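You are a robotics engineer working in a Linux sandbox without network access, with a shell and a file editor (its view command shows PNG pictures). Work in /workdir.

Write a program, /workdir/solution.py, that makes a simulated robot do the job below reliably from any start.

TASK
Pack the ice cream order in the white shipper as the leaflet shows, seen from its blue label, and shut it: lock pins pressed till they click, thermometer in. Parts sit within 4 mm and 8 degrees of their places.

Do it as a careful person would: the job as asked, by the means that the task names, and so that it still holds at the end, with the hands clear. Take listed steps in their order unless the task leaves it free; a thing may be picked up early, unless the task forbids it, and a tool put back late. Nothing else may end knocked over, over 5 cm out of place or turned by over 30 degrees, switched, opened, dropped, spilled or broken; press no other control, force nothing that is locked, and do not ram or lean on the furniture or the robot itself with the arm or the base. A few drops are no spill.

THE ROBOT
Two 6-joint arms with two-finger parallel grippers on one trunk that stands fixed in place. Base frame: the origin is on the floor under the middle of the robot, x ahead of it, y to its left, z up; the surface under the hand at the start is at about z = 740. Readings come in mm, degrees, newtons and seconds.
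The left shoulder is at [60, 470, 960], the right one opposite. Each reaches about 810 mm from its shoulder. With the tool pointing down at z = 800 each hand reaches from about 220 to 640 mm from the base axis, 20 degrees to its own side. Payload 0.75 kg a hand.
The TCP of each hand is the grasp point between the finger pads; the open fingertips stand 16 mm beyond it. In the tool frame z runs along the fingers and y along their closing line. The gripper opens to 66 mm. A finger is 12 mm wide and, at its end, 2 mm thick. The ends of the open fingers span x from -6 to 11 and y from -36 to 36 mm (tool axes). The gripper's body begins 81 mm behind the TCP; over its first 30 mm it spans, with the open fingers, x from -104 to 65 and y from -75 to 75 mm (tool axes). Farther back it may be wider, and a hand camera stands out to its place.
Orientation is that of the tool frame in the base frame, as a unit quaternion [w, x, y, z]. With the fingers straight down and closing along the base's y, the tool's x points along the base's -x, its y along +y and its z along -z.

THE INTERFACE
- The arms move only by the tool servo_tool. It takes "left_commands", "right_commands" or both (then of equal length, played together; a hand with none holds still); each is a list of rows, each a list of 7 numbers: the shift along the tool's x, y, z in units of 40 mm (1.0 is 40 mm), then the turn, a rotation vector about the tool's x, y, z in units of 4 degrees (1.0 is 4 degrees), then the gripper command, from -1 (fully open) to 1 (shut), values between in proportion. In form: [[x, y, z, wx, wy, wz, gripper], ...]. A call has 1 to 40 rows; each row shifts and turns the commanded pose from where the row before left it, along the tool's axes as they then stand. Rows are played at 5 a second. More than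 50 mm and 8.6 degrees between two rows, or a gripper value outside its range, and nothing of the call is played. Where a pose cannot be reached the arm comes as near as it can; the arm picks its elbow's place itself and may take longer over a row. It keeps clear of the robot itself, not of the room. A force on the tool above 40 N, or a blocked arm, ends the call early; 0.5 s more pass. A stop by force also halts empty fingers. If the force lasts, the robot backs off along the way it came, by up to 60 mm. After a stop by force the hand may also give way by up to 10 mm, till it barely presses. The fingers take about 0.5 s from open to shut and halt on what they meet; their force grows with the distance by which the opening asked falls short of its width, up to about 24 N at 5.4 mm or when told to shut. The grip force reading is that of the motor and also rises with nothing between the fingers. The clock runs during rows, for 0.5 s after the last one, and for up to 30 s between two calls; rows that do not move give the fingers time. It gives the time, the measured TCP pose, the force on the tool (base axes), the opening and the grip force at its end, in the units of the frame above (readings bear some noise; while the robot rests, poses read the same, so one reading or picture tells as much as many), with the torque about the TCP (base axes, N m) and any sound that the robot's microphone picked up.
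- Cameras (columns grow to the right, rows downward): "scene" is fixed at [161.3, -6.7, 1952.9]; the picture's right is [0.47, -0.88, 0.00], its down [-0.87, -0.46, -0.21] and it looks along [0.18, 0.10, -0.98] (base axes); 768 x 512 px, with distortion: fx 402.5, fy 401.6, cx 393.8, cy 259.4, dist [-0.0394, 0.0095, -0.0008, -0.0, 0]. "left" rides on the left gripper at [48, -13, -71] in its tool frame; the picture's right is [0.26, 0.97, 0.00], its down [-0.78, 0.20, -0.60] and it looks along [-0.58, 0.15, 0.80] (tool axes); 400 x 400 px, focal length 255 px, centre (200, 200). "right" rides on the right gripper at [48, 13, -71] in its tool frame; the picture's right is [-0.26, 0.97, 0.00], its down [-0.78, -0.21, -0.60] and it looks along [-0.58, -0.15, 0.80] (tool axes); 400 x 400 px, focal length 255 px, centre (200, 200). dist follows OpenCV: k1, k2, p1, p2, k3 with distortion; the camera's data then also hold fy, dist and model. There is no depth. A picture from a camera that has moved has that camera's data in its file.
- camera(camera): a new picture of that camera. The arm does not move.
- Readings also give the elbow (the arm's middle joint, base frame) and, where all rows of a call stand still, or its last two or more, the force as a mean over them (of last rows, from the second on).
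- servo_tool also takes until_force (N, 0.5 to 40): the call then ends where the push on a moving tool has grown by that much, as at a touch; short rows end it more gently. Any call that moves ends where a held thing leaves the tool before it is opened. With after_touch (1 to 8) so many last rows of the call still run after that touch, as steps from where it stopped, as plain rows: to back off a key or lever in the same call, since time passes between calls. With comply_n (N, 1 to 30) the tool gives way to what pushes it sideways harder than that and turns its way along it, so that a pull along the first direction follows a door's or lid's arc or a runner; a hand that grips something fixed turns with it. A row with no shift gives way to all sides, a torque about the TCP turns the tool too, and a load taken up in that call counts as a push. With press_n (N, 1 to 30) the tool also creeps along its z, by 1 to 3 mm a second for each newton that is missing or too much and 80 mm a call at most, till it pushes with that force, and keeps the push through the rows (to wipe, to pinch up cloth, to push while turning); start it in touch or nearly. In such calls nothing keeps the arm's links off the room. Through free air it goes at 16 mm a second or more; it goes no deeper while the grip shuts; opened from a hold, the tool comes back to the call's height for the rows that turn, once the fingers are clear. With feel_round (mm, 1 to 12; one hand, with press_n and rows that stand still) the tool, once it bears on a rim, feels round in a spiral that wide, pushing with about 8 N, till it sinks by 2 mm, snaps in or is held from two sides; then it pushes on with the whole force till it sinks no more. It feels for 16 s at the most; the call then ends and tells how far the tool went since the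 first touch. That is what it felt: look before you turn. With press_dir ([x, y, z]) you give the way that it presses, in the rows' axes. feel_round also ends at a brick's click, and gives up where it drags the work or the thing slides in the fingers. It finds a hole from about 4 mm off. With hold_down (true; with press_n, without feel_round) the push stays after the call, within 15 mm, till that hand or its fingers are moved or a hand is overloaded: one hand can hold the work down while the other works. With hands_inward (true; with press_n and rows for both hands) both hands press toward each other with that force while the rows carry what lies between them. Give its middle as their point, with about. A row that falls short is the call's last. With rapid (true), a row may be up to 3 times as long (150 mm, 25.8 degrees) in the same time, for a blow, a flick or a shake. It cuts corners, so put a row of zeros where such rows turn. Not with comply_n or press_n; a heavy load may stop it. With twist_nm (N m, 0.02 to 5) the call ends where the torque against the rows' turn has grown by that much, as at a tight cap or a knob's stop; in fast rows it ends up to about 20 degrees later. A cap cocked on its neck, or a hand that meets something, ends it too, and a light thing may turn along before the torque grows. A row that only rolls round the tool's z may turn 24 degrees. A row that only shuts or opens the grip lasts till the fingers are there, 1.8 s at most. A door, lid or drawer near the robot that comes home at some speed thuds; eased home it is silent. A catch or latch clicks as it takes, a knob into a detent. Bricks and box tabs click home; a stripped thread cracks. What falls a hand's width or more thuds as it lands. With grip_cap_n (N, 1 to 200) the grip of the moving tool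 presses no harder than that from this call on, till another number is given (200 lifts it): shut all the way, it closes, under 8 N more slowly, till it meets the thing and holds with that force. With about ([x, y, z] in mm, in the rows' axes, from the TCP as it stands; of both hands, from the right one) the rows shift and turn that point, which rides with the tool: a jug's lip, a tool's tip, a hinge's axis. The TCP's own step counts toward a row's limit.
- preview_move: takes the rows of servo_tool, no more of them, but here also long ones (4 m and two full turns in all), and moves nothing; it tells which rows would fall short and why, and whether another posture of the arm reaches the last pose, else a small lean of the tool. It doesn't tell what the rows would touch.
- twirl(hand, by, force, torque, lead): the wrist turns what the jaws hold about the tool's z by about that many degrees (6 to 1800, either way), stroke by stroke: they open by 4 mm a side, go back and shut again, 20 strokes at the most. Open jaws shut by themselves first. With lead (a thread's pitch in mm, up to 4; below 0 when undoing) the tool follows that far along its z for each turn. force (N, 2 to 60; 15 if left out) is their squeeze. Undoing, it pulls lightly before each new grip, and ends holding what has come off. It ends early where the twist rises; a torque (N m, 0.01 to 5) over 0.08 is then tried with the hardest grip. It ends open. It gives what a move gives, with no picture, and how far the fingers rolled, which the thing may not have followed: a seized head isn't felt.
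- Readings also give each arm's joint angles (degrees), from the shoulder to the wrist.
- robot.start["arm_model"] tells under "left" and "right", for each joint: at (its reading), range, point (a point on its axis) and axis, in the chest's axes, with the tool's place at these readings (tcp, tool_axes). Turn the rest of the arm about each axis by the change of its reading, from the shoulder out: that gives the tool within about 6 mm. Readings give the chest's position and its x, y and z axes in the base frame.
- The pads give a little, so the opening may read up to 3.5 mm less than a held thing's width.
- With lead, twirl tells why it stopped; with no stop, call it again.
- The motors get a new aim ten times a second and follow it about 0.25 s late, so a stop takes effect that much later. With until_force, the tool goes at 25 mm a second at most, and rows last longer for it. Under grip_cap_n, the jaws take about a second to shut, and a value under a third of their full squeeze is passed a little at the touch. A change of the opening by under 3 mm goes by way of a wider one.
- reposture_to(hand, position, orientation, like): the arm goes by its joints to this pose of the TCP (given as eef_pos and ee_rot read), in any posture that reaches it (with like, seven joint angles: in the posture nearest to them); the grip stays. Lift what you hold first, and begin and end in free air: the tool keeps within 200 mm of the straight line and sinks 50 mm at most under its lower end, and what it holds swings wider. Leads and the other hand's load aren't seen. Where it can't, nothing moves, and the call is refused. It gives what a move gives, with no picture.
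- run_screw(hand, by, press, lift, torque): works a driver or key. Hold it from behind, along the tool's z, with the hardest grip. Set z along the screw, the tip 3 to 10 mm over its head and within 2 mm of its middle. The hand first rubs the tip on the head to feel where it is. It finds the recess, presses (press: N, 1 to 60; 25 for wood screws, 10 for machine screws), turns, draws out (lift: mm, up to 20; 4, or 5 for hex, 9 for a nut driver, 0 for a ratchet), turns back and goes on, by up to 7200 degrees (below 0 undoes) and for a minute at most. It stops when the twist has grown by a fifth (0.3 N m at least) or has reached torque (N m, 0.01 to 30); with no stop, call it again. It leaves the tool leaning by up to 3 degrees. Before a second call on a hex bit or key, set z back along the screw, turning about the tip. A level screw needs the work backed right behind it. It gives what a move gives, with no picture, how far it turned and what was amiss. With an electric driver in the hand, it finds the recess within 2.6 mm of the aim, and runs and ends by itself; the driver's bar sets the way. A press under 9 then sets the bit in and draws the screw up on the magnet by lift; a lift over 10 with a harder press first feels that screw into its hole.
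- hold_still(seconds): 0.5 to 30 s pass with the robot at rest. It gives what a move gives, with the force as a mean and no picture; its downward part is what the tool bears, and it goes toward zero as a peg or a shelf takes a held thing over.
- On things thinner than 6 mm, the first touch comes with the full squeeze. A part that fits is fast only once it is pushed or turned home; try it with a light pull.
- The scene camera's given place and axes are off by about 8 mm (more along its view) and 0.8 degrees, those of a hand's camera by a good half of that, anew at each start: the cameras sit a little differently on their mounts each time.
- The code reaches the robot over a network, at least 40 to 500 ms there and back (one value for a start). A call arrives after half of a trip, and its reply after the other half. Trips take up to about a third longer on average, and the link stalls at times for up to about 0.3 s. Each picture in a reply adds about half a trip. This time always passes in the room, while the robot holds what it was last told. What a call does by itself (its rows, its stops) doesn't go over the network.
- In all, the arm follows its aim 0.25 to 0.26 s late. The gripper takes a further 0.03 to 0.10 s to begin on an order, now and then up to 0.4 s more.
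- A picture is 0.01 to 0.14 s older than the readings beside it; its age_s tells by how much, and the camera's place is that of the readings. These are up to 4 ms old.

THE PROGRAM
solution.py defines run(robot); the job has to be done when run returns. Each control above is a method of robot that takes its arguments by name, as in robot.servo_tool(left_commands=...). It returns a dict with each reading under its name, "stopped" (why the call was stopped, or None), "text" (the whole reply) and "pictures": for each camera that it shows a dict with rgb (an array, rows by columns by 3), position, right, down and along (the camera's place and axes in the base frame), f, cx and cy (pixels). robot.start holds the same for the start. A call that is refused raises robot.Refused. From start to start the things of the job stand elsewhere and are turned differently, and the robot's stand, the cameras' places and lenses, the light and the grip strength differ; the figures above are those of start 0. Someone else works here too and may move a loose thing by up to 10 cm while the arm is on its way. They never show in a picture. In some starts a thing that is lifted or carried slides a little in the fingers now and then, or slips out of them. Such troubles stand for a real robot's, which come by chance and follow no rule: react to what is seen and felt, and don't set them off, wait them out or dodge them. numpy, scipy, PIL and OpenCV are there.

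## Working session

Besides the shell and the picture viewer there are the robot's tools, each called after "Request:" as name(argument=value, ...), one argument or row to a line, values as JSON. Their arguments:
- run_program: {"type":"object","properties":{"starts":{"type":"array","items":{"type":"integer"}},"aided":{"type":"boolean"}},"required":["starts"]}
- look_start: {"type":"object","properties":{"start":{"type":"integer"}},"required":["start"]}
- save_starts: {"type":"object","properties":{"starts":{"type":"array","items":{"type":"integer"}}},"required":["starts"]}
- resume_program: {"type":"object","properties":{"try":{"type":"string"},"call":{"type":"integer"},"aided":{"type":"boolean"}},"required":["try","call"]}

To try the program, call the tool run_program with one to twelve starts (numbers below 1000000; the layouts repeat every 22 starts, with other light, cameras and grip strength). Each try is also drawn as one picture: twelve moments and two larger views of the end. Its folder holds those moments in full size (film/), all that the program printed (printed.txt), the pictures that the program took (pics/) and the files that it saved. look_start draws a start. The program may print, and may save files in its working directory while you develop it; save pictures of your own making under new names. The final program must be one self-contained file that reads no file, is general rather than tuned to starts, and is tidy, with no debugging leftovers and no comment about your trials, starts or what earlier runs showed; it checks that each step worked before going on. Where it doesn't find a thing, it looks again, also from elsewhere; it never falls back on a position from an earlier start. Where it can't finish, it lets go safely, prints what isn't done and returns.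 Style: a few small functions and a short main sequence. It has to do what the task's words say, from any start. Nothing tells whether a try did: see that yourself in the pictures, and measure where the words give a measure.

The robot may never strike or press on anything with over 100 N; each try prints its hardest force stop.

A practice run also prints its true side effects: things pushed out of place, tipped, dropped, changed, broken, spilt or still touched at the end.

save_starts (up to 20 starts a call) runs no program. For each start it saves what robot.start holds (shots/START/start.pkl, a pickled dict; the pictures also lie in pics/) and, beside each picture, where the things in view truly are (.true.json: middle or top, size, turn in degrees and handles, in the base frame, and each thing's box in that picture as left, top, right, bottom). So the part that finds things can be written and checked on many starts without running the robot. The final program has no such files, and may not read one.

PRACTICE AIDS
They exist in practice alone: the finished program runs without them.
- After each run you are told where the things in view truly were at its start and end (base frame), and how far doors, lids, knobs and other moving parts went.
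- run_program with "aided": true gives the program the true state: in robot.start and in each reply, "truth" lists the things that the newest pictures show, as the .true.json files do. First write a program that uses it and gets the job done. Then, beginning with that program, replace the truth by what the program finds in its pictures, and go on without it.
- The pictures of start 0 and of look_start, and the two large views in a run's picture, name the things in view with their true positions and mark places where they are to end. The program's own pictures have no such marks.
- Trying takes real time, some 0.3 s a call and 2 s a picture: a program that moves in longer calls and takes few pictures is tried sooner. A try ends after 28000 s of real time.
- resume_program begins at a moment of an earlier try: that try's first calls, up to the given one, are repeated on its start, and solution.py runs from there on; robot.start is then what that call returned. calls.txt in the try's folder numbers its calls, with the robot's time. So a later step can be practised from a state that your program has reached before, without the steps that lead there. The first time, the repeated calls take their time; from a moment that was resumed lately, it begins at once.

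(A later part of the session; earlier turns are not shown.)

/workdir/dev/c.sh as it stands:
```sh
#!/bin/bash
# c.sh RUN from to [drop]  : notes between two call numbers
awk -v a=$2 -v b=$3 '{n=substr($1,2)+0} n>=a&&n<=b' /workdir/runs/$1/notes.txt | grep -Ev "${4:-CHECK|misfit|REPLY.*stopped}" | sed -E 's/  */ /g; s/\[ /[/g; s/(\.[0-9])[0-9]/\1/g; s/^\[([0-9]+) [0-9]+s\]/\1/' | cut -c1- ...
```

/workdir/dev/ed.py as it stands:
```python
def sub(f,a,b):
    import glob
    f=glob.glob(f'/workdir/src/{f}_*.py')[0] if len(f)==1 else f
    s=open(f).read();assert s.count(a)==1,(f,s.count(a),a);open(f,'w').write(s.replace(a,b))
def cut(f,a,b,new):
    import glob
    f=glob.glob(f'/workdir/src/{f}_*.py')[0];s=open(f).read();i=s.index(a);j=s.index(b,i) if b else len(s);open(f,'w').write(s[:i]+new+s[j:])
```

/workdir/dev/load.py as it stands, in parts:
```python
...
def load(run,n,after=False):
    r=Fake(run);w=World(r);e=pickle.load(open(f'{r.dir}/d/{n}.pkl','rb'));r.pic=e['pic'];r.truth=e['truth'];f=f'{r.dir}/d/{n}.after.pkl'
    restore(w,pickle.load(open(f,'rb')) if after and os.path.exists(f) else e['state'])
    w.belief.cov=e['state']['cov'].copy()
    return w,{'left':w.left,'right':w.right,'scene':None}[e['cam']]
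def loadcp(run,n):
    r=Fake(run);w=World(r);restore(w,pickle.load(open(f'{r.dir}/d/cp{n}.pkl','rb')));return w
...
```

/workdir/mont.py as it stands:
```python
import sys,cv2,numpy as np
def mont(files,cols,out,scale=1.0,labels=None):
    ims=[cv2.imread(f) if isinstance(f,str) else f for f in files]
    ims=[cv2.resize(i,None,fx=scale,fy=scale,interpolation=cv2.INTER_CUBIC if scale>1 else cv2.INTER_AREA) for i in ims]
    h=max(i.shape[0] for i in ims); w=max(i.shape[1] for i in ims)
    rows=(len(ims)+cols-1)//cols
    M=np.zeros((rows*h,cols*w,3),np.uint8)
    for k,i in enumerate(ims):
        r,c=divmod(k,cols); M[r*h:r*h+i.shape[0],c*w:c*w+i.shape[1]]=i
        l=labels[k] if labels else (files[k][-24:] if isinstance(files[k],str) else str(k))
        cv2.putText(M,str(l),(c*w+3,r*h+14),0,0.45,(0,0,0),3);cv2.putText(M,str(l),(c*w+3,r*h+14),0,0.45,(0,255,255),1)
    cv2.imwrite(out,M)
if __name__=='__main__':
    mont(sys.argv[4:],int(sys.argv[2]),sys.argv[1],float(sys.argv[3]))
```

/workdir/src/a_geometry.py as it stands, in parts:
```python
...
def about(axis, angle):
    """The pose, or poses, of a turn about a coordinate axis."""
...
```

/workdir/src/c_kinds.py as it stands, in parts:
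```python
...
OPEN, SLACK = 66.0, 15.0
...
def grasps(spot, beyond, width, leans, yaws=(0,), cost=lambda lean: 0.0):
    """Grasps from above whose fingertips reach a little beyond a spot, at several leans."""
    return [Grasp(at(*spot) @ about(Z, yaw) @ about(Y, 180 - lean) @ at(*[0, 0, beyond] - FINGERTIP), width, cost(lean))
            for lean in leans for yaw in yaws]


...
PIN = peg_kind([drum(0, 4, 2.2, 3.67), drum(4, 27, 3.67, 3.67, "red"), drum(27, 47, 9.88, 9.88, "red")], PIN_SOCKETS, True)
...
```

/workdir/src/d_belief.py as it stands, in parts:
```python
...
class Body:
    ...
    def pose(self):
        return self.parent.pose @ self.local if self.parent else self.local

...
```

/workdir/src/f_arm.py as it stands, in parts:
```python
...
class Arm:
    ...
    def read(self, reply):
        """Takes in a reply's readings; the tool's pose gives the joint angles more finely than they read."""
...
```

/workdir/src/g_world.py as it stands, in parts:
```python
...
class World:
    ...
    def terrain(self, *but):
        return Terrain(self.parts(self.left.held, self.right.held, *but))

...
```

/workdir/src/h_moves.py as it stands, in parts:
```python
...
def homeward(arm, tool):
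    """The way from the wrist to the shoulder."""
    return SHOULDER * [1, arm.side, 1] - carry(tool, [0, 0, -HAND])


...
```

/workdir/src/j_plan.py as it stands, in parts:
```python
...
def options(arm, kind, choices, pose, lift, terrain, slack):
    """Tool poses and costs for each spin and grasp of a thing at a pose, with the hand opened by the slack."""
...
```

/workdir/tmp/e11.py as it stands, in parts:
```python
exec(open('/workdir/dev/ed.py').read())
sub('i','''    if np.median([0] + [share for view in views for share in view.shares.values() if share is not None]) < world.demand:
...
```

```bash
cd /workdir; cat src/k_skills.py
```

```text
# ---------------------------------------------------------------- picking up and putting down

def stand_off(world, arm, pose):
    """A pose back from a grasp, where the wide open fingers are clear of everything."""
    back = pose @ at(z=-30)
    return raised(arm, back, max(35, 15 - world.terrain().gap(carry(back, finger_points(OPEN)), 12)))


def lose(thing, why):
    """Marks a thing, or what it is seated in, as lost."""
    while thing.home:
        thing = thing.parent
    thing.put(thing.pose)
    thing.found = False
    raise Trouble(f"the {thing.name} {why}")


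def confirm(world, arm, thing):
    """Looks at a thing, which has to be where it is believed to be."""
    if world.look(arm).shows(thing) is False:
        thing.loosen(8, 3, thing.kind.tips)
        if not world.look(arm).shows(thing):
            lose(thing, "has moved")


def check_hold(arm):
    """Makes sure that the fingers still hold the thing."""
    if not -3.9 < arm.width - arm.grasp.width < 3 or arm.width < 0.6:
        thing, arm.held = arm.held, None
        lose(thing, "is not in the hand")


def allow_slip(arm, amount):
    arm.held.doubt(amount * np.array([2, 0.2, 2, 0.5, 4, 0.3]), arm.pose @ PADS)


def approach(world, arm, thing, grasp):
    """Brings the open hand close above a grasp, and looks at the thing twice on the way."""
    arm.opening, arm.work = OPEN, thing
    travel(world, arm, stand_off(world, arm, thing.pose @ grasp.pose))
    thing.loosen(2, 1)
    confirm(world, arm, thing)
    arm.opening = min(grasp.width + grasp.slack, OPEN)
    arm.slide(raised(arm, thing.pose @ grasp.pose, 28))
    thing.loosen(1, 0.5)
    confirm(world, arm, thing)


def seize(world, arm, thing, grasp):
    approach(world, arm, thing, grasp)
    arm.settle(raised(arm, thing.pose @ grasp.pose, 0), 1.2, 8)
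    note("at grasp", to_step(inv(thing.pose @ grasp.pose) @ arm.pose), arm.joints.round())  #D
    arm.grip(min(grasp.width + 8, arm.opening))
    arm.grip(0)
    note("gripped", arm.width)  #D


def withdraw(world, arm):
    """Opens a little and draws the hand clear."""
    arm.grip(arm.width + 9)
    arm.held = None
    arm.slide(raised(arm, arm.pose, 26), 6)
    arm.slide(stand_off(world, arm, arm.pose), 20)
    arm.grip(OPEN)


def take(world, arm, thing, grasp):
    """Lifts a thing, which the fingers centre between them and which rides with the hand from then on."""
    seize(world, arm, thing, grasp)
    pads = grasp.pose @ PADS
    slip = to_step(inv(thing.pose @ pads) @ arm.pose @ PADS) * [1, 0, 1, 0, 1, 0]
    thing.put(arm.pose @ PADS @ inv(pads @ to_pose(slip)), arm)
    thing.doubt([1, 0.3, 1, 0.8, 1, 0.5], arm.pose @ PADS)
    arm.held, arm.grasp, thing.clicked = thing, grasp, False
    check_hold(arm)
    arm.slide(raised(arm, arm.pose, 18), 5)
    check_hold(arm)


def witness(world, arm):
    """Has the other arm look at what this one holds, from the side and slantwise to the fingers' closing line."""
    def dislike(sights, _=None):
        return 14 * abs(sights[..., Z] + 0.6) + 4 * abs(abs(unit(sights[..., :2]) @ arm.pose[:2, Y]) - 0.65)

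    other, point = arm.other, (arm.held.middle + arm.held.pose[:3, 3]) / 2
    sight, distance = point - other.camera.pose[:3, 3], max(290, 2.1 * arm.held.shape.radius)
    aside = norm(unit(sight) - other.pose[:3, :3] @ unit(FOCUS - other.camera.local[:3, 3]))
    if aside < 0.2 and abs(norm(sight) - distance) < 110 and dislike(unit(sight)) < 2.5:
        return world.look(other)
    return inspect(world, point, distance, dislike)


def find_in_hand(world, arm, view):
    """Searches a view for the held thing, which may have swung or slid far between the fingers."""
    thing, before, pads = arm.held, arm.held.pose, arm.pose @ PADS
    for swing in (0, -20, 20, -40, 40, -60, 60, 0):
        thing.put(pads @ about(Y, swing) @ inv(pads) @ before, arm)
        allow_slip(arm, 2.5)
        if (fit(view, thing, world.parts(thing), 0.65) or 0) >= 0.65:
            note("found in hand", swing, to_step(thing.local @ arm.grasp.pose))  #D
            return


def measure(world, arm, place, again=False):
    """Looks how the held thing stands to a place; with both hands' cameras where it has to fit into something."""
    check_hold(arm)
    allow_slip(arm, 0.4 if again else 1)
    if place.host:
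        place.host.loosen(2, 1)
    view = world.look(arm) if not place.host else world.look(arm.other) if again else witness(world, arm)
    if view.shows(arm.held) is False:
        find_in_hand(world, arm, view)
    if place.host and not world.look(arm).shows(place.host) and not view.shows(place.host):
        confirm(world, arm, place.host)


def wiggle(arm, pose, size):
    """Bears down lightly with the held thing while circling and twisting it about a pose."""
    beat = np.arange(1, 29) * np.pi / 3.5
    swell = size * np.sin(beat / 8)
    poses = pose @ at(swell * np.cos(beat), swell * np.sin(beat)) @ about(Z, 0.4 * swell * np.sin(0.6 * beat))
    arm.follow([solve_joints(arm.side, holding(arm, pose)) for pose in poses], False, 1.7 * size)


def lower(arm, goal, slack=0.0):
    """Lets the held thing down to a pose step by step, and works it in where it catches sooner than the slack allows."""
    thing, lead = arm.held, np.zeros(3)
    sizes = [1.2, 1.8] if thing.kind in PEGS else [2, 3, 4, 5]
    for _ in range(40):
        height = (thing.pose - goal)[Z, 3]
        aim = at(z=height - 6 if height > 8 else 0) @ goal
        arm.slide(holding(arm, at(*lead) @ aim), 3.5, learn=False)
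        left = (thing.pose - goal)[Z, 3]
        note("lower", to_step(inv(goal) @ thing.pose), lead)  #D
        caught = lead[Z] < -2 and left > height - 1.2
        if left < 2 or caught and left < slack:
            return True
        if caught and not sizes:
            break
        if caught:
            wiggle(arm, at(z=left) @ goal, sizes.pop(0))
            note("wiggled", to_step(inv(goal) @ thing.pose))  #D
        lead = np.clip(lead - (thing.pose - aim)[:3, 3] / 2, [-1.5, -1.5, -3], 1.5) * (not caught)
    return False


def set_in(world, arm, place, spin):
    """Takes the held thing along the way into a place; tells whether it got there."""
    thing = arm.held
    stations = [place.pose @ station @ spin for station in place.entry] or [at(z=place.depth + 5) @ place.pose @ spin]
    arm.settle(holding(arm, stations[0]), 1.0 if place.host else 3.0)
    note("over", to_step(inv(stations[0]) @ thing.pose), "in hand", to_step(thing.local @ arm.grasp.pose), arm.joints.round())  #D
    if not all(lower(arm, station) for station in stations[1:]):
        return False
    if thing.kind in (LONG, SHORT) and place.entry:
        measure(world, arm, place, again=True)
        note("entered", to_step(inv(place.pose @ spin) @ thing.pose))  #D
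        if abs(thing.pose[Z, X]) > 0.028:
            return False
    return lower(arm, at(z=place.drop) @ place.pose @ spin, 9)


def release(world, arm, place, pose):
    """Lets go of the held thing and looks whether it has come to rest at about this pose."""
    thing = arm.held
    check_hold(arm)
    thing.put(pose, place.host)
    thing.loosen(2.5, 3, 2.5)
    withdraw(world, arm)
    if place.host:
        place.host.loosen(1.5, 0.7)
        world.look(arm.other)
    confirm(world, arm, thing)


def put(world, arm, place, spin):
    """Carries the held thing to a place, lines it up by sight and sets it in."""
    def over(height):
        return holding(arm, at(z=place.depth + height) @ place.pose @ spin)

    def line_up(again):
        measure(world, arm, place, again)
        if abs(to_step(arm.held.local @ inv(hold))[4]) > 12:
            raise Trouble(f"the {arm.held.name} has swung in the fingers")

    hold = arm.held.local
    travel(world, arm, over(22))
    for _ in range(4):
        line_up(False)
        if place.host:
            arm.slide(over(12))
            line_up(True)
        if set_in(world, arm, place, spin):
            return release(world, arm, place, place.pose @ spin)
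        arm.slide(over(22), 6)
    raise Trouble(f"the {arm.held.name} does not go in")


def bring(world, thing, goals):
    """Gets a thing to one of the places, in several moves if need be, and tells to which."""
    for _ in range(6):
        checkpoint(world, thing.name)  #D
        if thing.parent in world.arms:
            arm, stops = thing.parent, detours(world, thing, goals, [thing.parent])
            put(world, arm, *cheapest_stop(world, arm, stops | last_resorts(world, arm)))
        near = min(goals, key=lambda goal: goal.misfit(thing.pose))
        if near.misfit(thing.pose)[0] < 12 and not near.holds(thing):
            thing.loosen(2, 2, 2)
            inspect(world, thing.middle, 150 + thing.shape.radius, aslant)
        if near.holds(thing):
            return near
        arm, grasp, stops = plan(world, thing, goals)
        take(world, arm, thing, grasp)
        put(world, arm, *cheapest_stop(world, arm, stops))
    raise Trouble(f"the {thing.name} does not stay in its place")


def set_aside(world, thing, arms):
    terrain = Terrain(world.parts(thing) + world.reserved)
    places = [place for place in free_places(world, thing, arms) if handy(world, thing.kind, place.pose, terrain)]
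    if not places:
        raise Trouble(f"there is no room to set the {thing.name} down")
    bring(world, thing, places)


def bear_down(arm, pin, end):
    """Pushes the fingertips toward a pose, firmly at least, and harder till the pin clicks or they slip off it."""
    arm.slide(end, 2, learn=False)
    for push in (4, 7, 10, 13, 16, 19, 22):
        miss = (arm.pose - end)[:3, 3]
        if (push <= 10 or not pin.clicked) and norm(miss[:2]) < 8 and miss[Z] > -4:
            arm.follow([solve_joints(arm.side, end)], False, push)
            note("pressed", push, (arm.pose - end)[:3, 3])  #D
    arm.slide(raised(arm, end, 18), 6, learn=False)


def press_home(world, pin, seat):
    """Presses a pin that stands in its hole home with the shut fingers; one that will not click is taken out."""
    for _ in range(3):
        costs = {arm: options(arm, PIN, PRESSES, pin.pose, 28, world.terrain(pin), SLACK)[1] for arm in world.arms}
        arm = min(costs, key=lambda arm: costs[arm].min())
        touch = cheapest_grasp(pin, costs[arm], PRESSES)
        approach(world, arm, pin, touch)
        arm.grip(1)
        arm.settle(raised(arm, pin.pose @ touch.pose, 5), 1.2, 8)
        home = at(z=(seat.pose - pin.pose)[Z, 3]) @ pin.pose
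        bear_down(arm, pin, raised(arm, home @ touch.pose, -1))
        pin.put(home if pin.clicked else pin.pose, seat.host)
        pin.loosen(1, 1, 3)
        withdraw(world, arm)
        confirm(world, arm, pin)
        if pin.clicked:
            return
    set_aside(world, pin, [arm])
    raise Trouble("the lock pin does not click")
```

```bash
cd /workdir; cat src/c_kinds.py src/j_plan.py src/z_main.py
```

```text
# ---------------------------------------------------------------- kinds of things

OPEN, SLACK = 66.0, 15.0


@dataclass
class Grasp:
    """The tool's pose in a thing's frame, the width held, a cost, and how much wider the fingers are at first."""
    pose: np.ndarray
    width: float
    cost: float = 0.0
    slack: float = SLACK


def grasps(spot, beyond, width, leans, yaws=(0,), cost=lambda lean: 0.0):
    """Grasps from above whose fingertips reach a little beyond a spot, at several leans."""
    return [Grasp(at(*spot) @ about(Z, yaw) @ about(Y, 180 - lean) @ at(*[0, 0, beyond] - FINGERTIP), width, cost(lean))
            for lean in leans for yaw in yaws]


@dataclass(eq=False)
class Kind:
    """A kind of thing.

    spins are the turns that leave it the same, stances the ways it may be found on a surface, rests the ways
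    it may be left there, and sockets its places in the rack. trust tells how exact its edges are, and tips
    by how much it may stand askew.
    """
    shape: Shape
    spins: tuple = (0,)
    grasps: list = field(default_factory=list)
    stances: tuple = (np.eye(4),)
    rests: tuple = (np.eye(4),)
    sockets: tuple = ()
    weight: float = 0.0
    trust: float = 0.7
    tips: float = 3.0


ROUND = tuple(range(0, 360, 15))
LEANS = (-50, -40, -30, -20, -10, 0, 10, 20, 30, 40, 45, 50)
STEEP = (180, *(lean * s for lean in (70, 90, 110, 130, 135, 140) for s in BOTH))


def cup_kind(colour):
    """A cup is held by its rim; one that has toppled is also held by its waist, and turned over in steps."""
    solids = [drum(0, 3, 22.1, 22.39), drum(3, 42, 22.39, 26.1, colour), drum(42, 52.1, 27.1, 27.1, colour)]
    stances = np.eye(4), at(-26, 0, 22) @ about(Y, 83.3), at(z=52.1) @ about(Y, 180)
    choices = grasps((0, 0, 46), 7, 54, LEANS) + grasps((0, 0, 24), 3, 48.5, STEEP, cost=lambda _: 2)
    return Kind(Shape(solids, rounding=0.15), ROUND, choices, stances, stances[:2], weight=0.7)


def divider_kind(shape, hold, sockets):
    return Kind(shape, (0, 180), grasps((hold, 0, 30), 8, 4, LEANS[3:10]),
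                (np.eye(4), at(0, 20, 2) @ about(X, 90)), (), sockets)


def peg_kind(solids, sockets, standing):
    """A stem under a head. It is best held so aslant that the hand's camera sees the stem."""
    (radius, _, neck), top = solids[-1].corners[0], solids[-1].corners[-1, Z]
    rests = at(-(neck + top) / 2, 0, radius) @ about(Y, 90), at(z=top) @ about(Y, 180)
    choices = grasps((0, 0, (neck + top) / 2), 5, 2 * radius, (-45, *LEANS, *STEEP),
                     cost=lambda lean: np.clip((radius + 8 - lean) / 10, 0, 3) * (lean > -60))
    choices += grasps((0, 0, 12), 6, np.ptp(solids[0].corners[:, X]), (-160, 160, 180), cost=lambda _: 3)
    return Kind(Shape(solids, rounding=0.18), ROUND, choices, (np.eye(4),) * standing + rests, rests,
                tuple(at(*socket) @ at(z=-neck) for socket in sockets))


SHIPPER = Kind(shipper_shape(), tips=0, grasps=[
    grasp for s in BOTH for grasp in grasps((0, 108 * s, 72), 10, 18, LEANS[4:9], yaws=(0, 180))
    + grasps((141 * s, 48, 72), 10, 18, LEANS[4:9], yaws=(90, 270))
    + grasps((141 * s, -48, 72), 10, 18, LEANS[4:9], yaws=(90, 270))])
LID = Kind(lid_shape(), (0, 180), grasps((0, 0, 47), 6, 44, LEANS[3:9]), weight=1.2)
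RACK = Kind(rack_shape(), trust=0.25, tips=0)
TRAY = Kind(tray_shape(), trust=0.12, tips=0)
LONG = divider_kind(divider_shape(104, (-33, 33), (20, 40)), 0, RACK_SLOTS[:1])
SHORT = divider_kind(divider_shape(71, (0,), (0, 20)), -26, RACK_SLOTS[1:])
CUPS = {"strawberry": cup_kind("pink"), "chocolate": cup_kind("brown"), "pistachio": cup_kind("green")}
BRICK = Kind(Shape([block(-74.6, 74.6, -8.6, 8.6, 0.4, 81.6, "ice")]), (0, 180),
             [grasp for x in (0, -15, -30, -45) for grasp in grasps((x, 0, 74), 6, 18, LEANS[3:], cost=lambda _: x * x / 250)],
             (np.eye(4), at(0, 41, 9) @ about(X, 90)), weight=2.1)
PIN = peg_kind([drum(0, 4, 2.2, 3.67), drum(4, 27, 3.67, 3.67, "red"), drum(27, 47, 9.88, 9.88, "red")], PIN_SOCKETS, True)
THERMOMETER = peg_kind([drum(0, 44.5, 2.5, 2.5), drum(44.5, 58.3, 18.92, 18.92)], [DIAL_SOCKET], False)
PEGS = (PIN, THERMOMETER)
PRESSES = grasps((4, 0, 48.5), 0, 0, (10, 20, 30))


# ---------------------------------------------------------------- choosing grasps and places

HOP = 4.0  # the cost of setting a thing down and taking it up again


def effort(arm, tools, lift):
    """The strain of holding and lifting with the tool at each pose."""
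    lifted = at(z=lift) @ tools
    ways = homeward(arm, lifted)
    excess = np.maximum(norm(ways, axis=-1) - 598, 0)
    lifted[..., :3, 3] += unit(ways) * excess[..., None]
    lean = np.degrees(np.arccos(np.clip(-tools[..., Z, Z], -1, 1)))
    costs = sum(strain(arm, solve_joints(arm.side, ends)) for ends in (tools, lifted)) / 2 + np.square(lean / 35) + excess / 3
    return np.where((lean < 56) & (excess < 16), costs, np.inf)


def options(arm, kind, choices, pose, lift, terrain, slack):
    """Tool poses and costs for each spin and grasp of a thing at a pose, with the hand opened by the slack."""
    tools = pose[..., None, None, :, :] @ about(Z, kind.spins)[:, None] @ [grasp.pose for grasp in choices]
    costs = (effort(arm, tools, lift) if arm else np.zeros(tools.shape[:-2])) + [grasp.cost / 2 for grasp in choices]
    usable = np.isfinite(costs)
    strokes = [min(slack, OPEN - grasp.width) for grasp in choices]
    spread = np.array([finger_points(grasp.width + stroke, stroke) for grasp, stroke in zip(choices, strokes)])
    fingers, palm = carry(tools[usable], spread[np.nonzero(usable)[-1]]), carry(tools[usable], PALM_POINTS)
    for points, margin, gap, cost in ((fingers, 1, -3, np.inf), (fingers, 1, 1, 6), (fingers, 4, 1, 1.5),
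                                      (fingers, 9, 1, 0.7), (palm, 16, 4, np.inf), (palm, 22, 14, 1)):
        costs[usable] += np.where(terrain.gap(points, margin) < gap, cost, 0)
    return tools, costs


def taking(arm, kind, pose, terrain, slack=SLACK):
    return options(arm, kind, kind.grasps, pose, 30, terrain, slack)[1]


def handy(world, kind, pose, terrain):
    """Whether an arm could take a thing from a pose without much trouble."""
    return any(taking(arm, kind, pose, terrain).min() < 6 for arm in world.arms)


def leaving(arm, choices, place, terrain):
    """The costs of setting a thing in a place; strain counts for more where it has to fit into something."""
    pose = at(z=np.clip(place.drop + 2, 0, 5)) @ place.pose
    return options(arm, place.kind, choices, pose, place.depth, terrain, 6)[1] * (1.5 if place.host else 1)


def free_sockets(world, thing):
    """The places in the rack that are free for a thing."""
    terrain, depth = Terrain(world.parts(thing)), thing.shape.solids[-1].corners[0, Z] or 12
    places = [Place(thing.kind, world.rack, socket, depth, leeway=10) for socket in thing.kind.sockets]
    return [place for place in places if terrain.gap(carry(place.pose, [thing.shape.bulk]), 9) > 0]


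def free_places(world, thing, arms, rests=None):
    """Places to set a thing aside, spread about where the arms reach best."""
    kind, terrain, places = thing.kind, Terrain(world.parts(thing) + world.reserved), free_sockets(world, thing)
    spots = grid(*(np.arange(low + 30, high - 30, 10) for low, high in zip(*world.room)))
    spots = spots[np.argsort(sum(np.square(norm(spots - SHOULDER[:2] * [1, arm.side], axis=1) - 430) for arm in arms))]
    heights = terrain.height(spots)
    spots = np.c_[spots, heights][(heights < TABLE + 10) & (terrain.height(spots, 22) < heights + 2)][:1500]
    for rest in rests or [rest for rest in kind.rests if min(rest[Z, Z], thing.pose[Z, Z]) > 0.85] or kind.rests:
        turns = about(Z, yaws_for(kind, rest, 30)) @ rest
        for turn in turns:
            points = spots[:, None] + carry(turn, thing.shape.points[thing.shape.sharp][::3])
            left = spots[((points[..., :2] > world.room[0]) & (points[..., :2] < world.room[1])).all((1, 2))
                         & (terrain.height(points, 12).max(1) < spots[:, Z] + 2)]
            for _ in range(min(120 // len(turns), 40)):
                if len(left):
                    places.append(Place(kind, None, at(*left[0]) @ turn, 0, leeway=10))
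                    left = left[norm(left - left[0], axis=1) > 25 + 3 * len(turns)]
    return places


def last_resorts(world, arm):
    """Places, with a high cost, where the held thing can be laid down just as it hangs in the fingers."""
    shape, hang = arm.held.shape, about(Y, 180) @ arm.held.local
    rest = at(*-carry(hang, shape.middle)[:2], -carry(hang, shape.corners)[:, Z].min()) @ hang
    return dict.fromkeys(free_places(world, arm.held, [arm], [rest]), 100)


def detours(world, thing, goals, arms):
    """The goals and places on the way to them, each with the cost of going on from there."""
    kind, terrain, stages = thing.kind, world.terrain(thing), free_places(world, thing, arms)
    ends = np.min([[leaving(arm, kind.grasps, goal, terrain).min(0) for arm in world.arms] for goal in goals], 0)
    holds = np.reshape([[taking(arm, kind, stage.pose, terrain).min(0) for arm in world.arms] for stage in stages],
                       (-1, *ends.shape))
    onward = np.full(len(stages), np.inf)
    for _ in range(3):
        carrying = np.minimum(ends, (holds + onward[:, None, None]).min(0, initial=np.inf))
        onward = (holds + carrying).min((1, 2)) + HOP
    return dict(zip(stages, onward)) | dict.fromkeys(goals, 0)


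def plan(world, thing, goals):
    """The arm and the grasp for the next move toward one of the goals, and the places where that move may end."""
    kind, terrain, stops = thing.kind, world.terrain(thing), dict.fromkeys(goals, 0)

    def finishing():
        return {arm: np.min([leaving(arm, kind.grasps, stop, terrain).min(0) + onward
                             for stop, onward in stops.items() if onward < np.inf], 0) for arm in world.arms}

    slack = SLACK if any(taking(arm, kind, thing.pose, terrain).min() < np.inf for arm in world.arms) else SLACK / 2
    starts, ends = {arm: taking(arm, kind, thing.pose, terrain, slack) for arm in world.arms}, finishing()
    giver, taker = (min(world.arms, key=lambda arm: costs[arm].min()) for costs in (starts, ends))
    if min((starts[arm] + ends[arm]).min() for arm in world.arms) > starts[giver].min() + ends[taker].min() + HOP:
        stops = detours(world, thing, goals, (giver, taker))
        ends = finishing()
    arm = min(world.arms, key=lambda arm: (starts[arm] + ends[arm]).min())
    note("plan", thing.name, arm.name, (starts[arm] + ends[arm]).min(), "start", starts[arm].min(), len(stops))  #D
    return arm, cheapest_grasp(thing, starts[arm] + ends[arm], slack=slack), stops


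def cheapest_grasp(thing, costs, choices=None, slack=SLACK):
    if not np.isfinite(costs.min()):
        raise Unreachable(f"the {thing.name} cannot be grasped as it lies")
    spin, index = np.unravel_index(costs.argmin(), costs.shape)
    grasp = (choices or thing.kind.grasps)[index]
    return Grasp(about(Z, thing.kind.spins[spin]) @ grasp.pose, grasp.width, slack=slack)


def cheapest_stop(world, arm, stops):
    """The best place, and the spin there, for what an arm holds, as it lies in the hand."""
    terrain, holds = world.terrain(), [Grasp(inv(arm.held.local), arm.grasp.width)]
    if abs(to_step(arm.held.local @ arm.grasp.pose)).max() < 8:
        holds.append(arm.grasp)
    costs = {stop: leaving(arm, holds, stop, terrain).min(1) + onward for stop, onward in stops.items()}
    place = min(costs, key=lambda stop: costs[stop].min())
    if not np.isfinite(costs[place].min()):
        raise Trouble(f"the {arm.held.name} cannot be set down as it is held")
    note("stop", "seat" if place in world.seats else to_step(place.pose), costs[place].min(), stops[place])  #D
    return place, about(Z, place.kind.spins[costs[place].argmin()])


# ---------------------------------------------------------------- the job

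def take_stock(world):
    """Draws the empty hands clear, and finds again what is lost or no longer shows in its place."""
    for arm in world.arms:
        if arm.held:
            with contextlib.suppress(Trouble):
                check_hold(arm)
        if not arm.held and arm.opening < OPEN:
            withdraw(world, arm)
    world.look()
    for thing in world.things:
        if not thing.found or thing.misses > 1 and not thing.home and thing.parent not in world.arms:
            note("STOCK", thing.name, thing.found, thing.misses)  #D
            find_again(world, thing)


def review(world):
    """Looks over the packed parts; those that do not sit right are to be done again."""
    packed = [thing for thing in world.things if thing.home]
    for thing in packed:
        thing.loosen(1, 1, 1)
    views = [inspect(world, point, 300) for point in carry(world.shipper.pose, [(-70, 0, 80), (70, 0, 80)])]
    for thing in packed:
        note("review", thing.name, *thing.home.misfit(thing.pose), [view.shares.get(thing) and round(float(view.shares[thing]), 2) for view in views])  #D
        if all(view.shows(thing, MISS) is False for view in views):
            thing.home, thing.found = None, False
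        elif any(view.shows(thing) for view in views) and not thing.home.holds(thing, 1.3):
            thing.home = None
    return all(thing.home for thing in packed)


def secure_pins(world):
    """Puts pins that balance on their tips right beside a tray into the rack's sockets, lest a nudge topple them."""
    for pin in world.pins:
        tip = pin.pose[:3, 3]
        if pin.pose[Z, Z] > 0.9 and tip[Z] < TABLE + 4 < world.terrain(pin).height(tip, 10):
            if sockets := free_sockets(world, pin):
                with contextlib.suppress(Unreachable):
                    bring(world, pin, sockets)


def prepare(world, kinds):
    """Makes ready to pack things of these kinds."""
    for arm in world.arms:
        if arm.held and arm.held.kind not in kinds:
            set_aside(world, arm.held, [arm])
    if not (world.left.held or world.right.held or world.lid.parent):
        secure_pins(world)
    draw_near(world)
    if LID in kinds and not world.lid.parent:
        make_room(world, [world.shipper.pose])


def fill(world, seats):
    """Puts the part that is nearest to hand in one of the seats."""
    kinds = [seat.kind for seat in seats]
    prepare(world, kinds)
    spare = [thing for thing in world.things if not thing.home and thing.kind in kinds]
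    spare.sort(key=lambda thing: (thing.parent not in world.arms, abs(thing.middle - world.shipper.middle)[Y]))
    for thing in spare:
        with contextlib.suppress(Unreachable):
            seat = bring(world, thing, [seat for seat in seats if seat.kind is thing.kind])
            thing.put(thing.pose, seat.host)
            thing.loosen(1, 1, 1)
            if thing.kind is PIN:
                press_home(world, thing, seat)
            thing.home, world.left.shunned, world.right.shunned = seat, [], []
            verdict(world, thing, thing.home)  #D
            return
    raise Trouble(f"the {spare[0].name} cannot be grasped as it lies")


def advance(world):
    """Does the next bit of the job; tells whether all is done and checked."""
    if not world.room:
        survey(world)
    take_stock(world)
    for seats in filter(None, map(world.open_seats, world.steps)):
        if seats[0].kind is not LID or world.lid.parent or review(world):
            fill(world, seats)
        return False
    return review(world)


def clear_hands(world):
    """Sets down what is still held, and takes the hands away."""
    for arm in world.arms * 3:
        with contextlib.suppress(Trouble, world.robot.Refused):
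            if arm.held:
                set_aside(world, arm.held, [arm])
            if arm.opening < OPEN:
                withdraw(world, arm)
    for arm in world.arms:
        with contextlib.suppress(Trouble, world.robot.Refused):
            step_back(world, arm)


def run(robot):
    robot = Logged(robot)  #D
    world, tries, done = World(robot), collections.Counter(), False
    resume(robot, world)  #D
    while not done and tries[len(world.open_seats())] < 8:
        tries[len(world.open_seats())] += 1
        try:
            done = advance(world)
        except (Trouble, robot.Refused) as trouble:
            print(f"Mishap: {trouble}.")
            for arm in world.arms:
                arm.shunned.append(arm.angles)
            note("MISHAP", trouble)  #D
            checkpoint(world, "mishap")  #D
    clear_hands(world)
    parts = [thing.name for thing in world.things if not thing.home and any(seat.kind is thing.kind for seat in world.seats)]
    print("The order is packed and shut." if done else f"Not done: {', '.join(parts) or 'the last check'}.")
    finish(world)  #D
```

```bash
cd /workdir; cat src/l_drag.py src/h_moves.py; cat dev/load.py
```

```text
# ---------------------------------------------------------------- pulling the shipper within reach

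FOOTPRINT = SHIPPER.shape.points[(SHIPPER.shape.points[:, Z] < 1) | (abs(SHIPPER.shape.points[:, X]) > 187)][::3]
FINGER_ROOM = Shape([block(-25, 25, -40, 40, 0, 90)])


def flat_poses(spots):
    """Poses on the table for rows of x, y and yaw."""
    return at(spots[..., 0], spots[..., 1], TABLE) @ about(Z, spots[..., 2])


def spot_of(pose):
    return np.r_[pose[:2, 3], np.degrees(np.arctan2(pose[Y, X], pose[X, X]))]


def packing_needs(world):
    """For each open seat that is hard to reach: the arms, the tool poses on the shipper, their costs and the lift."""
    pose = world.shipper.pose
    for seat in world.open_seats():
        if seat.kind in (LONG, SHORT, BRICK, LID, PIN):
            terrain = Terrain([(SHIPPER.shape, pose)] + [(LID.shape, pose @ at(z=85))] * (seat.kind is PIN))
            tools, costs = options(None, seat.kind, seat.kind.grasps, at(z=4) @ seat.pose, 0, terrain, 6)
            good = (costs < 5) & (tools[..., Z, Z] < -0.6)
            yield world.arms if seat.kind in (BRICK, PIN) else [world.left], inv(pose) @ tools[good], costs[good], seat.depth


def cheapest_spot(seed, free, cost):
    """The cheapest free spot about a seed, found by drawing ever closer samples."""
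    spots = seed[None]
    for spread in ([90, 90, 15], [25, 25, 6], [8, 12, 3], [3, 6, 1]):
        tries = np.vstack([spots, spots[RANDOM.integers(len(spots), size=8000)] + RANDOM.normal(0, spread, (8000, 3))])
        tries = tries[free(tries, 5)][:200]
        spots = tries[np.argsort(cost(tries))[:6]] if len(tries) else spots
    return spots[0]


def drag_route(world, movable):
    """Poses along a free way to where the shipper is easiest to pack; none if it stands well enough."""
    pose, first = world.shipper.pose, world.dividers[0]
    terrain = Terrain(world.parts(world.shipper, *movable) + [(FINGER_ROOM, first.pose)] * (not first.home))
    start, needs = spot_of(pose), list(packing_needs(world))

    def free(spots, margin):
        points = carry(flat_poses(spots), FOOTPRINT)
        trodden = (abs(carry(inv(pose), points)[..., :2]) < SHIPPER.shape.high[:2] + 20).all(-1)
        allowed = (points[..., X] > world.room[0][X]) & (points[..., X] < BACK) & (points[..., Y] < world.room[1][Y])
        return ((terrain.height(points, margin) == TABLE) & (trodden | allowed)).all(-1)

    def cost(spots):
        return norm((spots - start) / [150, 150, 60], axis=1) + sum(
            np.min([effort(arm, flat_poses(spots)[:, None] @ tools, lift) + costs for arm in arms], (0, 2), initial=30)
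            for arms, tools, costs, lift in needs)

    goals = np.array([cheapest_spot(start + [0, 0, turn], free, cost) for turn in (0, -90, 90)])
    gains = cost(start[None]) - cost(goals)
    note("berth", start, cost(start[None]), goals[gains.argmax()], gains)  #D
    nudges = np.array(sorted(grid(range(-80, 81, 4), range(-80, 81, 4), [0]), key=norm))
    for goal in goals[np.argsort(-gains)[:(gains > 2).sum()]]:
        spots = np.linspace(start, goal, int(norm((goal - start) / [20, 20, 6])) + 2)[1:-1]
        fitting = free(spots[:, None] + nudges, 7)
        spots = np.vstack([start, spots + nudges[fitting.argmax(1)], goal])
        if fitting.any(1).all() and free(goal, 5) and abs(np.diff(spots, axis=0)).max() < 40:
            return list(flat_poses(spots[1:]))
    return []


def drag(world, route):
    """Slides the shipper by its wall along the route, as far as one grasp will take it."""
    shipper, poses = world.shipper, np.array([world.shipper.pose, *route])
    corners = carry(poses, SHIPPER.shape.corners[:4])
    holds = carry(poses[1:], [grasp.pose[:3, 3] for grasp in SHIPPER.grasps])
    twists = abs(np.cross(corners[1:, None] - holds[:, :, None], unit(np.diff(corners, axis=0))[:, None])[..., Z].mean(2))
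    strains = {arm: taking(arm, SHIPPER, poses, world.terrain(shipper)) for arm in world.arms}
    count = max(np.isfinite(np.maximum.accumulate(costs)).sum(0).max() for costs in strains.values())
    if count < 2:
        raise Trouble("the shipper is out of reach")
    costs = {arm: strains[arm][:count].max(0) + twists[:count - 1].mean(0) / 40 for arm in world.arms}
    arm = min(costs, key=lambda arm: costs[arm].min())
    seize(world, arm, shipper, cheapest_grasp(shipper, costs[arm]))
    tool = arm.pose
    for pose in [*poses[1:count], poses[count - 1]]:
        tool = pose @ inv(flat_poses(spot_of(shipper.pose))) @ tool
        arm.slide(raised(arm, tool, 0), 5, learn=False)
        shipper.put(pose)
        shipper.loosen(8, 3, 1.5)
        if not world.look().shows(shipper):
            confirm(world, arm, shipper)
        note("dragged", to_step(inv(pose) @ shipper.pose), to_step(inv(tool) @ arm.pose), arm.width)  #D
        if abs(arm.width - 18) > 7 or norm((arm.pose - tool)[:3, 3]) > 12:
            break
    withdraw(world, arm)
    shipper.put(flat_poses(spot_of(shipper.pose)))
    shipper.loosen(4, 2)
    confirm(world, arm, shipper)


def small_things(world):
    return [thing for thing in world.cups + world.pins + [world.thermometer] if not thing.home]


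def make_room(world, route):
    """Sets aside the small things that the shipper would sweep away, or that its lid would put out of reach."""
    lid = LID.shape, route[-1] @ at(z=85)
    world.reserved = [(SHIPPER.shape, pose) for pose in route] + [lid]
    swept, shut = Terrain(world.reserved), Terrain([lid])
    for arm in world.arms:
        if arm.held:
            set_aside(world, arm.held, [arm])
    for thing in small_things(world):
        hit = thing.parent is not world.rack and swept.height(carry(thing.pose, thing.shape.corners), 10).max() > TABLE
        if hit or thing not in world.cups and not handy(world, thing.kind, thing.pose, shut):
            set_aside(world, thing, world.arms)
    world.reserved = []


def draw_near(world):
    """Pulls the shipper closer if the arms could not pack it where it is."""
    for _ in range(5):
        if world.berth and max(world.berth.misfit(world.shipper.pose)) < 6:
            return
        route = drag_route(world, small_things(world) + [thing for thing in world.things if thing.home])
        if not route:
            break
        make_room(world, route)
        checkpoint(world, "drag")  #D
        drag(world, route)
    world.berth = Place(SHIPPER, None, world.shipper.pose, 0)


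# ---------------------------------------------------------------- getting about

TRUNK = np.array([158.0, 808.0])  # x and z of the trunk's upper front edge
KNUCKLES = np.array([(0, 27, -18), (0, -27, -18), (0, 53, -75), (0, -53, -75), (-77, 0, -116), (40, 0, -93)])


def strain(arm, joints):
    """A cost for postures that grows toward the arm's limits and where it met trouble; infinite beyond the limits."""
    angles = joints - arm.error
    costs, allowed = np.full(angles.shape[:-1], np.inf), ((angles > JOINT_LOW) & (angles < JOINT_HIGH)).all(-1)
    angles = angles[allowed]
    room = norm(np.maximum(carry(tool_pose(arm.side, angles), KNUCKLES)[..., ::2] - TRUNK, 0), axis=2).min(1)
    _, _, elbow, roll, pitch, spin = angles.T
    excesses = [(52 - elbow) / 13, (37 - elbow) / 4, (elbow - 134) / 5, (30 - pitch) / 12,
                abs(roll) / 90, abs(spin) / 150, (90 - room) / 8]
    costs[allowed] = (np.square(np.maximum(excesses, 0)).sum(0) + np.where(room > 62, 0, np.inf)
                      + sum(3 * np.exp(-norm(angles - other, axis=1) / 30) for other in arm.shunned))
    return costs


def homeward(arm, tool):
    """The way from the wrist to the shoulder."""
    return SHOULDER * [1, arm.side, 1] - carry(tool, [0, 0, -HAND])


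def reaching(arm, tool, pivot, span):
    """The tool's pose, leant about a pivot as far as it takes to keep the wrist within a span of the shoulder."""
    for _ in range(3):
        way = homeward(arm, tool)
        axis = np.cross(carry(tool, [0, 0, -HAND]) - pivot, unit(way))
        lean = min(np.degrees(max(norm(way) - span, 0) / norm(axis)), 10)
        tool = to_pose(np.r_[pivot, unit(axis) * lean]) @ at(*-pivot) @ tool
    way = homeward(arm, tool)
    return at(*unit(way) * max(norm(way) - span, 0)) @ tool


def raised(arm, pose, height):
    """The pose lifted by a height, without stretching the arm any further if it is near its full length."""
    lifted = at(z=height) @ pose
    return reaching(arm, lifted, lifted[:3, 3], np.clip(norm(homeward(arm, pose)), 596, 600.5))


def holding(arm, pose):
    """The tool's pose that gives the held thing a pose; at the end of the arm's reach the thing leans a little."""
    return reaching(arm, pose @ inv(arm.held.local), pose[:3, 3], 599)


def hand_points(arm):
    """Points all over the hand and what it holds, in the tool's frame."""
    points = [finger_points(max(arm.width, arm.opening)), PALM_POINTS]
    if arm.held:
        points.append(carry(arm.held.local, arm.held.shape.points[::5]))
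    return np.vstack(points)


def elbow_room(arm, joints):
    """How far the arm keeps from the other one in each posture."""
    frames = link_frames(arm.side, joints)
    points = np.concatenate([carry(frames[-1], hand_points(arm)[::3]), carry(frames[-1], PALM.corners),
                             carry(frames[2], LINKS[2].points[::20])], -2)
    others = arm.other.parts() + [(thing.shape, thing.pose) for thing in [arm.other.held] if thing]
    return np.min([shape.distance(carry(inv(pose), points.reshape(-1, 3))).reshape(len(joints), -1).min(1)
                   for shape, pose in others], 0)


def way_to(world, arm, goal):
    """Joint angles up from where the hand is, over everything, and down to a pose."""
    terrain, points = world.terrain(), hand_points(arm)
    for level in TABLE + np.arange(20 if arm.held else 110, 300, 15):
        up, down = (solve_joints(arm.side, np.array([raised(arm, end, height) for height in climb(
            level - carry(end, points)[:, Z].min())])) for end in (arm.pose, goal))
        over = joint_way(arm.side, up[-1], down[-1])
        if terrain.gap(carry(tool_pose(arm.side, np.vstack([up[-1], over])), points), 22).min() > 20:
            return np.vstack([up, over, down[::-1]])
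    raise Trouble(f"the {arm.name} arm has no free way")


def climb(height):
    """Heights for the rows of a rise that begins gently."""
    heights = [0.0]
    while heights[-1] < height:
        heights.append(min(heights[-1] + min(5 + 0.6 * heights[-1], 25), height))
    return heights


def travel(world, arm, goal):
    """Takes the hand to a pose; the other arm steps back first if it is in the way."""
    path = way_to(world, arm, goal)
    if elbow_room(arm, path).min() < 45:
        step_back(world, arm.other)
    arm.follow(path)


def step_back(world, arm):
    arm.follow(way_to(world, arm, at(330, 450 * arm.side, 980) @ about(Y, 180)))


def park(world, arm):
    """Swings the arm off the table, where it hides nothing from the scene camera."""
    arm.follow(way_to(world, arm, at(20, 250 * arm.side, 1020) @ about(Z, -100 * arm.side) @ about(Y, 180)))


FOCUS = np.array([12.0, 0.0, 70.0])


def viewpoint(world, arm, point, distance, dislike):
    """A cost and a free pose from which the arm's camera sees the point; dislike rates sight lines and postures."""
    yaw, pitch, roll, far = RANDOM.uniform([-180, -30, -20, 0.9], [180, 60, 20, 2.2], (4000, 4)).T
    turns = about(Z, yaw) @ about(X, roll) @ about(Y, 180 - pitch)
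    eye = arm.camera.local[:3, 3]
    sights = carry(turns, unit(FOCUS - eye))
    poses = at(*(point - sights * far[:, None] * distance - carry(turns, eye)).T) @ turns
    joints = solve_joints(arm.side, poses)
    costs = strain(arm, joints) / 3 + np.nan_to_num(
        4 * abs(far - 1) + dislike(sights, joints) + abs(joints - arm.joints).max(1) / 120)
    best = np.argsort(costs)[:min(300, np.isfinite(costs).sum())]
    terrain, points = world.terrain(), carry(poses[best], np.vstack([finger_points(OPEN), PALM_POINTS]))
    rays = point - sights[best, None] * np.arange(50, 250, 8)[:, None]
    best = best[(terrain.gap(points, 22) > 25) & (abs(points[..., X] - 445).max(1) < 295) & (terrain.gap(rays, 4) > 0)]
    for k in best:
        if elbow_room(arm, joints[k:k + 1]) > 60:
            if not arm.other.held or elbow_room(arm, way_to(world, arm, poses[k])).min() >= 45:
                return costs[k], poses[k]
    return np.inf, None


def from_above(sights, joints):
    return 8 * (1 + sights[:, Z])


def aslant(sights, joints):
    return 8 * abs(sights[:, Z] + 0.8)


def inspect(world, point, distance, dislike=from_above):
    """A view of a point by the free arm that can see it best, or else by the scene camera."""
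    choices = [(*viewpoint(world, arm, point, distance, dislike), arm) for arm in world.arms if not arm.held]
    _, pose, arm = min(choices, key=lambda choice: choice[0])
    if pose is None:
        return world.look()
    arm.opening = OPEN
    travel(world, arm, pose)
    return world.look(arm)


import glob,sys,pickle,time,json,os
sys.path.insert(0,'/workdir')
from mont import mont
for _f in sorted(glob.glob('/workdir/src/*.py')): exec(compile(open(_f).read(),_f,'exec'))
np.set_printoptions(precision=2,suppress=True,linewidth=170)
def draw(view,items,s=2,screens=()):
    im=cv2.resize(np.clip(view.image[:,:,::-1],0,255).astype(np.uint8),None,fx=s,fy=s,interpolation=cv2.INTER_CUBIC)
    c,_=cv2.findContours(cv2.resize(view.clear.astype(np.uint8),None,fx=s,fy=s),cv2.RETR_LIST,cv2.CHAIN_APPROX_NONE);cv2.drawContours(im,c,-1,(0,255,255),1)
    for k,(shape,pose,*col) in enumerate(items):
        m=Marks(view,shape,pose,[(a[0],a[1]) for j,a in enumerate(items) if j!=k],2000)
        for u in view.project(carry(pose,m.points[:m.count])): cv2.circle(im,tuple(np.round(((u+.5)*s-.5)*16).astype(int)),12 if s<3 else 30,col[0] if col else (0,255,0) if shape is PIN.shape else (0,0,255),-1,cv2.LINE_AA,4)
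    return im
exec(open('/workdir/dev/hooks.py').read())
class Fake:
    def __init__(s,run):
        s.dir=glob.glob(f'/workdir/runs/{run}')[0];s.start=pickle.load(open(s.dir+'/d/start.pkl','rb'));s.truth=s.start.get('truth')
    def camera(s,camera): return {'pictures':{camera:s.pic}}
def seen(w,view): print(" ".join(f"{tag(w, t)}:{s * 100:.0f}" for t, s in view.shares.items() if s is not None))
def load(run,n,after=False):
    r=Fake(run);w=World(r);e=pickle.load(open(f'{r.dir}/d/{n}.pkl','rb'));r.pic=e['pic'];r.truth=e['truth'];f=f'{r.dir}/d/{n}.after.pkl'
    restore(w,pickle.load(open(f,'rb')) if after and os.path.exists(f) else e['state'])
    w.belief.cov=e['state']['cov'].copy()
    return w,{'left':w.left,'right':w.right,'scene':None}[e['cam']]
def loadcp(run,n):
    r=Fake(run);w=World(r);restore(w,pickle.load(open(f'{r.dir}/d/cp{n}.pkl','rb')));return w
def numbers(run): return sorted(int(os.path.basename(f)[:-4]) for f in glob.glob(f'/workdir/runs/{run}/d/[0-9]*.pkl') if 'after' not in f)
def scatter(x,y,c,title,w=400,h=260):
    im=np.full((h,w,3),255,np.uint8);x=np.array(x,float);y=np.array(y,float);(x0,x1),(y0,y1)=(x.min(),x.max()),np.percentile(y,[0.3,99.7])
    for a,b,k in zip(x,y,c): cv2.circle(im,(int(40+(a-x0)/(x1-x0)*(w-50)),int(h-20-(b-y0)/(y1-y0)*(h-40))),2,(0,0,220) if k>0 else (220,0,0) if k<0 else (0,160,0),-1)
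    for t,p in ((title,(60,12)),('%.1f'%y1,(0,24)),('%.1f'%y0,(0,h-20)),('%.1f'%((y0+y1)/2),(0,h//2)),('%.1f'%x0,(35,h-4)),('%.1f'%x1,(w-45,h-4))): cv2.putText(im,t,p,0,.42,(0,0,0))
    return im
```

```bash
cd /workdir; cat > tmp/t12.py <<'E'
exec(open('dev/load.py').read())
w=loadcp('033_start107',915)
for pin in w.pins:
    print(pin.pose[:3,3], pin.home is not None)
pin=[p for p in w.pins if not p.home and p.pose[2,3]>790][0]
leans=(-10,0,10,20,30,35,40,45,50)
P=grasps((4,0,48.5),0,0,leans)
for arm in w.arms:
    for lift in (28,18):
        c=options(arm,PIN,P,pin.pose,lift,w.terrain(pin),SLACK)[1]
        print(arm.name,lift,c.min(0))
    print(norm(homeward(arm,pin.pose@about(Z,PIN.spins)[:,None]@[g.pose for g in P]),axis=-1).min(0))
E
python tmp/t12.py 2>&1 | head -30; grep -n "berth" runs/033_start107/notes.txt | head; dev/c.sh 033_start107 880 915 "" 40 | cut -c1-200
```

```text
[606.99  39.49 814.04] False
[570.24 371.27 809.98] True
left 28 [ inf  inf  inf  inf  inf 2.59 2.02 2.52 3.13]
left 18 [ inf  inf  inf  inf  inf 2.48 2.01 2.52 3.16]
[660.98 698.45 676.15 638.71 602.43 585.16 568.73 553.35 539.22]
right 28 [ inf  inf  inf  inf  inf  inf  inf 9.47 3.67]
right 18 [ inf  inf  inf  inf  inf  inf  inf 9.06 3.62]
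[702.45 739.82 717.59 680.52 644.96 628.2  612.37 597.66 584.29]
45:[59 206s] berth [593.91 206.79 -91.84] [37.75] [585.68 204.72 -82.77] [ 17.38 -29.28 -29.28]
58:[79 244s] berth [580.86 200.73 -84.26] [19.35] [578.62 259.4  -84.97] [ -0.55 -45.16 -45.16]
881 look R dira2:86 lopi17:56 sh0:100
885 at grasp [-0.1 -0.7 -0.4 0.0 0.1 -0.0] [48. 53. 74. 62. 53. -109.]
887 gripped 18.2
888 stop seat 4.7 0
891 look L brtr3:85 li1:93 lopi17:100 sh0:93
892 look R li1:98 sh0:98 lopi17:98
894 look L brtr3:70 li1:95 lopi17:93 sh0:95
895 look R li1:96 sh0:96 brtr3:91 lopi17:98
901 over [-0.0 -0.3 -1.1 -0.1 0.0 -0.0] in hand [-0.8 -0.0 -0.7 0.3 -0.9 -0.1] [41. 58. 41. 13. 33. -17.]
902 lower [-0.0 -0.1 22.4 -0.0 0.0 0.2] [0. 0. 0.]
903 lower [0.4 -0.1 17.3 -0.0 0.0 -0.0] [0.0 -0.0 0.6]
904 lower [-0.1 1.0 17.3 0.4 0.1 -0.0] [0.0 0.2 0.2]
905 lower [-0.0 0.8 15.3 0.4 0.1 -0.0] [-0.4 -0.0 -2.7]
906 lower [-0.0 0.6 12.2 0.5 0.2 0.0] [-0.7 -0.2 -3. ]
907 lower [-0.3 1.1 8.4 0.2 0.1 -0.0] [-1.1 -0.3 -3. ]
908 lower [-0.8 2.4 8.3 0.9 0.3 -0.0] [-1.5 -0.7 -3. ]
913 look L brtr3:83 li1:98 lopi17:63 sh0:98
914 look R li1:96 lopi17:40! sh0:96
915 look R li1:98 lopi17:81 sh0:98
915 MISHAP the lock pin cannot be grasped as it lies
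```

```bash
cd /workdir; python - <<'E'
exec(open('dev/ed.py').read())
sub('c','(10, 20, 30))\n','LEANS[6:])\n')
E
grep -n "PRESSES =" src/c_kinds.py; dev/c.sh 033_start114 1030 1115 "look" 70 | cut -c1-190
```

```text
85:PRESSES = grasps((4, 0, 48.5), 0, 0, LEANS[6:])
1032 CHECKPOINT lock pin
1032 misfit lock pin 2.4 1.1
1032 misfit lock pin 2.4 1.1
1042 REPLY servo_tool {'heard': 'snap'}
1042 pressed 4 [0.1 -0.6 2.6]
1043 pressed 7 [-0.0 -0.4 2.6]
1044 pressed 10 [-0.1 -0.1 2.4]
1050 VERDICT lock pin [0.5 -1.4 -0.5 ] tilt 0
1051 CHECKPOINT thermometer
1051 misfit thermometer 289.8 176.3
1051 plan thermometer left 23.0 start 1.6 162
1060 REPLY servo_tool {'stopped in row 4 (left hand)': 'the force on the tool passed its limit at 45 N (the readings are from after the stop); the commanded pose is now t
1061 MISHAP the left arm did not get there (stopped in row 4 (left hand): the force on the tool passed its limit at 45 N (the readings are from after the stop); the comma
1061 CHECKPOINT mishap
1066 CHECKPOINT thermometer
1066 misfit thermometer 288.5 177.4
1066 plan thermometer left 23.7 start 1.5 162
1075 REPLY servo_tool {'stopped in row 4 (left hand)': 'the force on the tool passed its limit at 45 N (the readings are from after the stop); the commanded pose is now t
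1076 MISHAP the left arm did not get there (stopped in row 4 (left hand): the force on the tool passed its limit at 45 N (the readings are from after the stop); the comma
1076 CHECKPOINT mishap
1081 CHECKPOINT thermometer
1081 misfit thermometer 288.3 177.6
1081 plan thermometer left 25.5 start 1.8 162
1090 REPLY servo_tool {'stopped in row 3 (left hand)': 'the force on the tool passed its limit at 51 N (the readings are from after the stop); the commanded pose is now t
1091 MISHAP the left arm did not get there (stopped in row 3 (left hand): the force on the tool passed its limit at 51 N (the readings are from after the stop); the comma
1091 CHECKPOINT mishap
1096 CHECKPOINT thermometer
1096 misfit thermometer 288.3 177.7
1096 plan thermometer left 25.6 start 1.4 162
1105 REPLY servo_tool {'stopped in row 4 (left hand)': 'the force on the tool passed its limit at 42 N (the readings are from after the stop); the commanded pose is now t
1106 MISHAP the left arm did not get there (stopped in row 4 (left hand): the force on the tool passed its limit at 42 N (the readings are from after the stop); the comma
1106 CHECKPOINT mishap
1111 CHECKPOINT thermometer
1111 misfit thermometer 288.3 177.8
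1111 plan thermometer left 25.9 start 1.8 162
```

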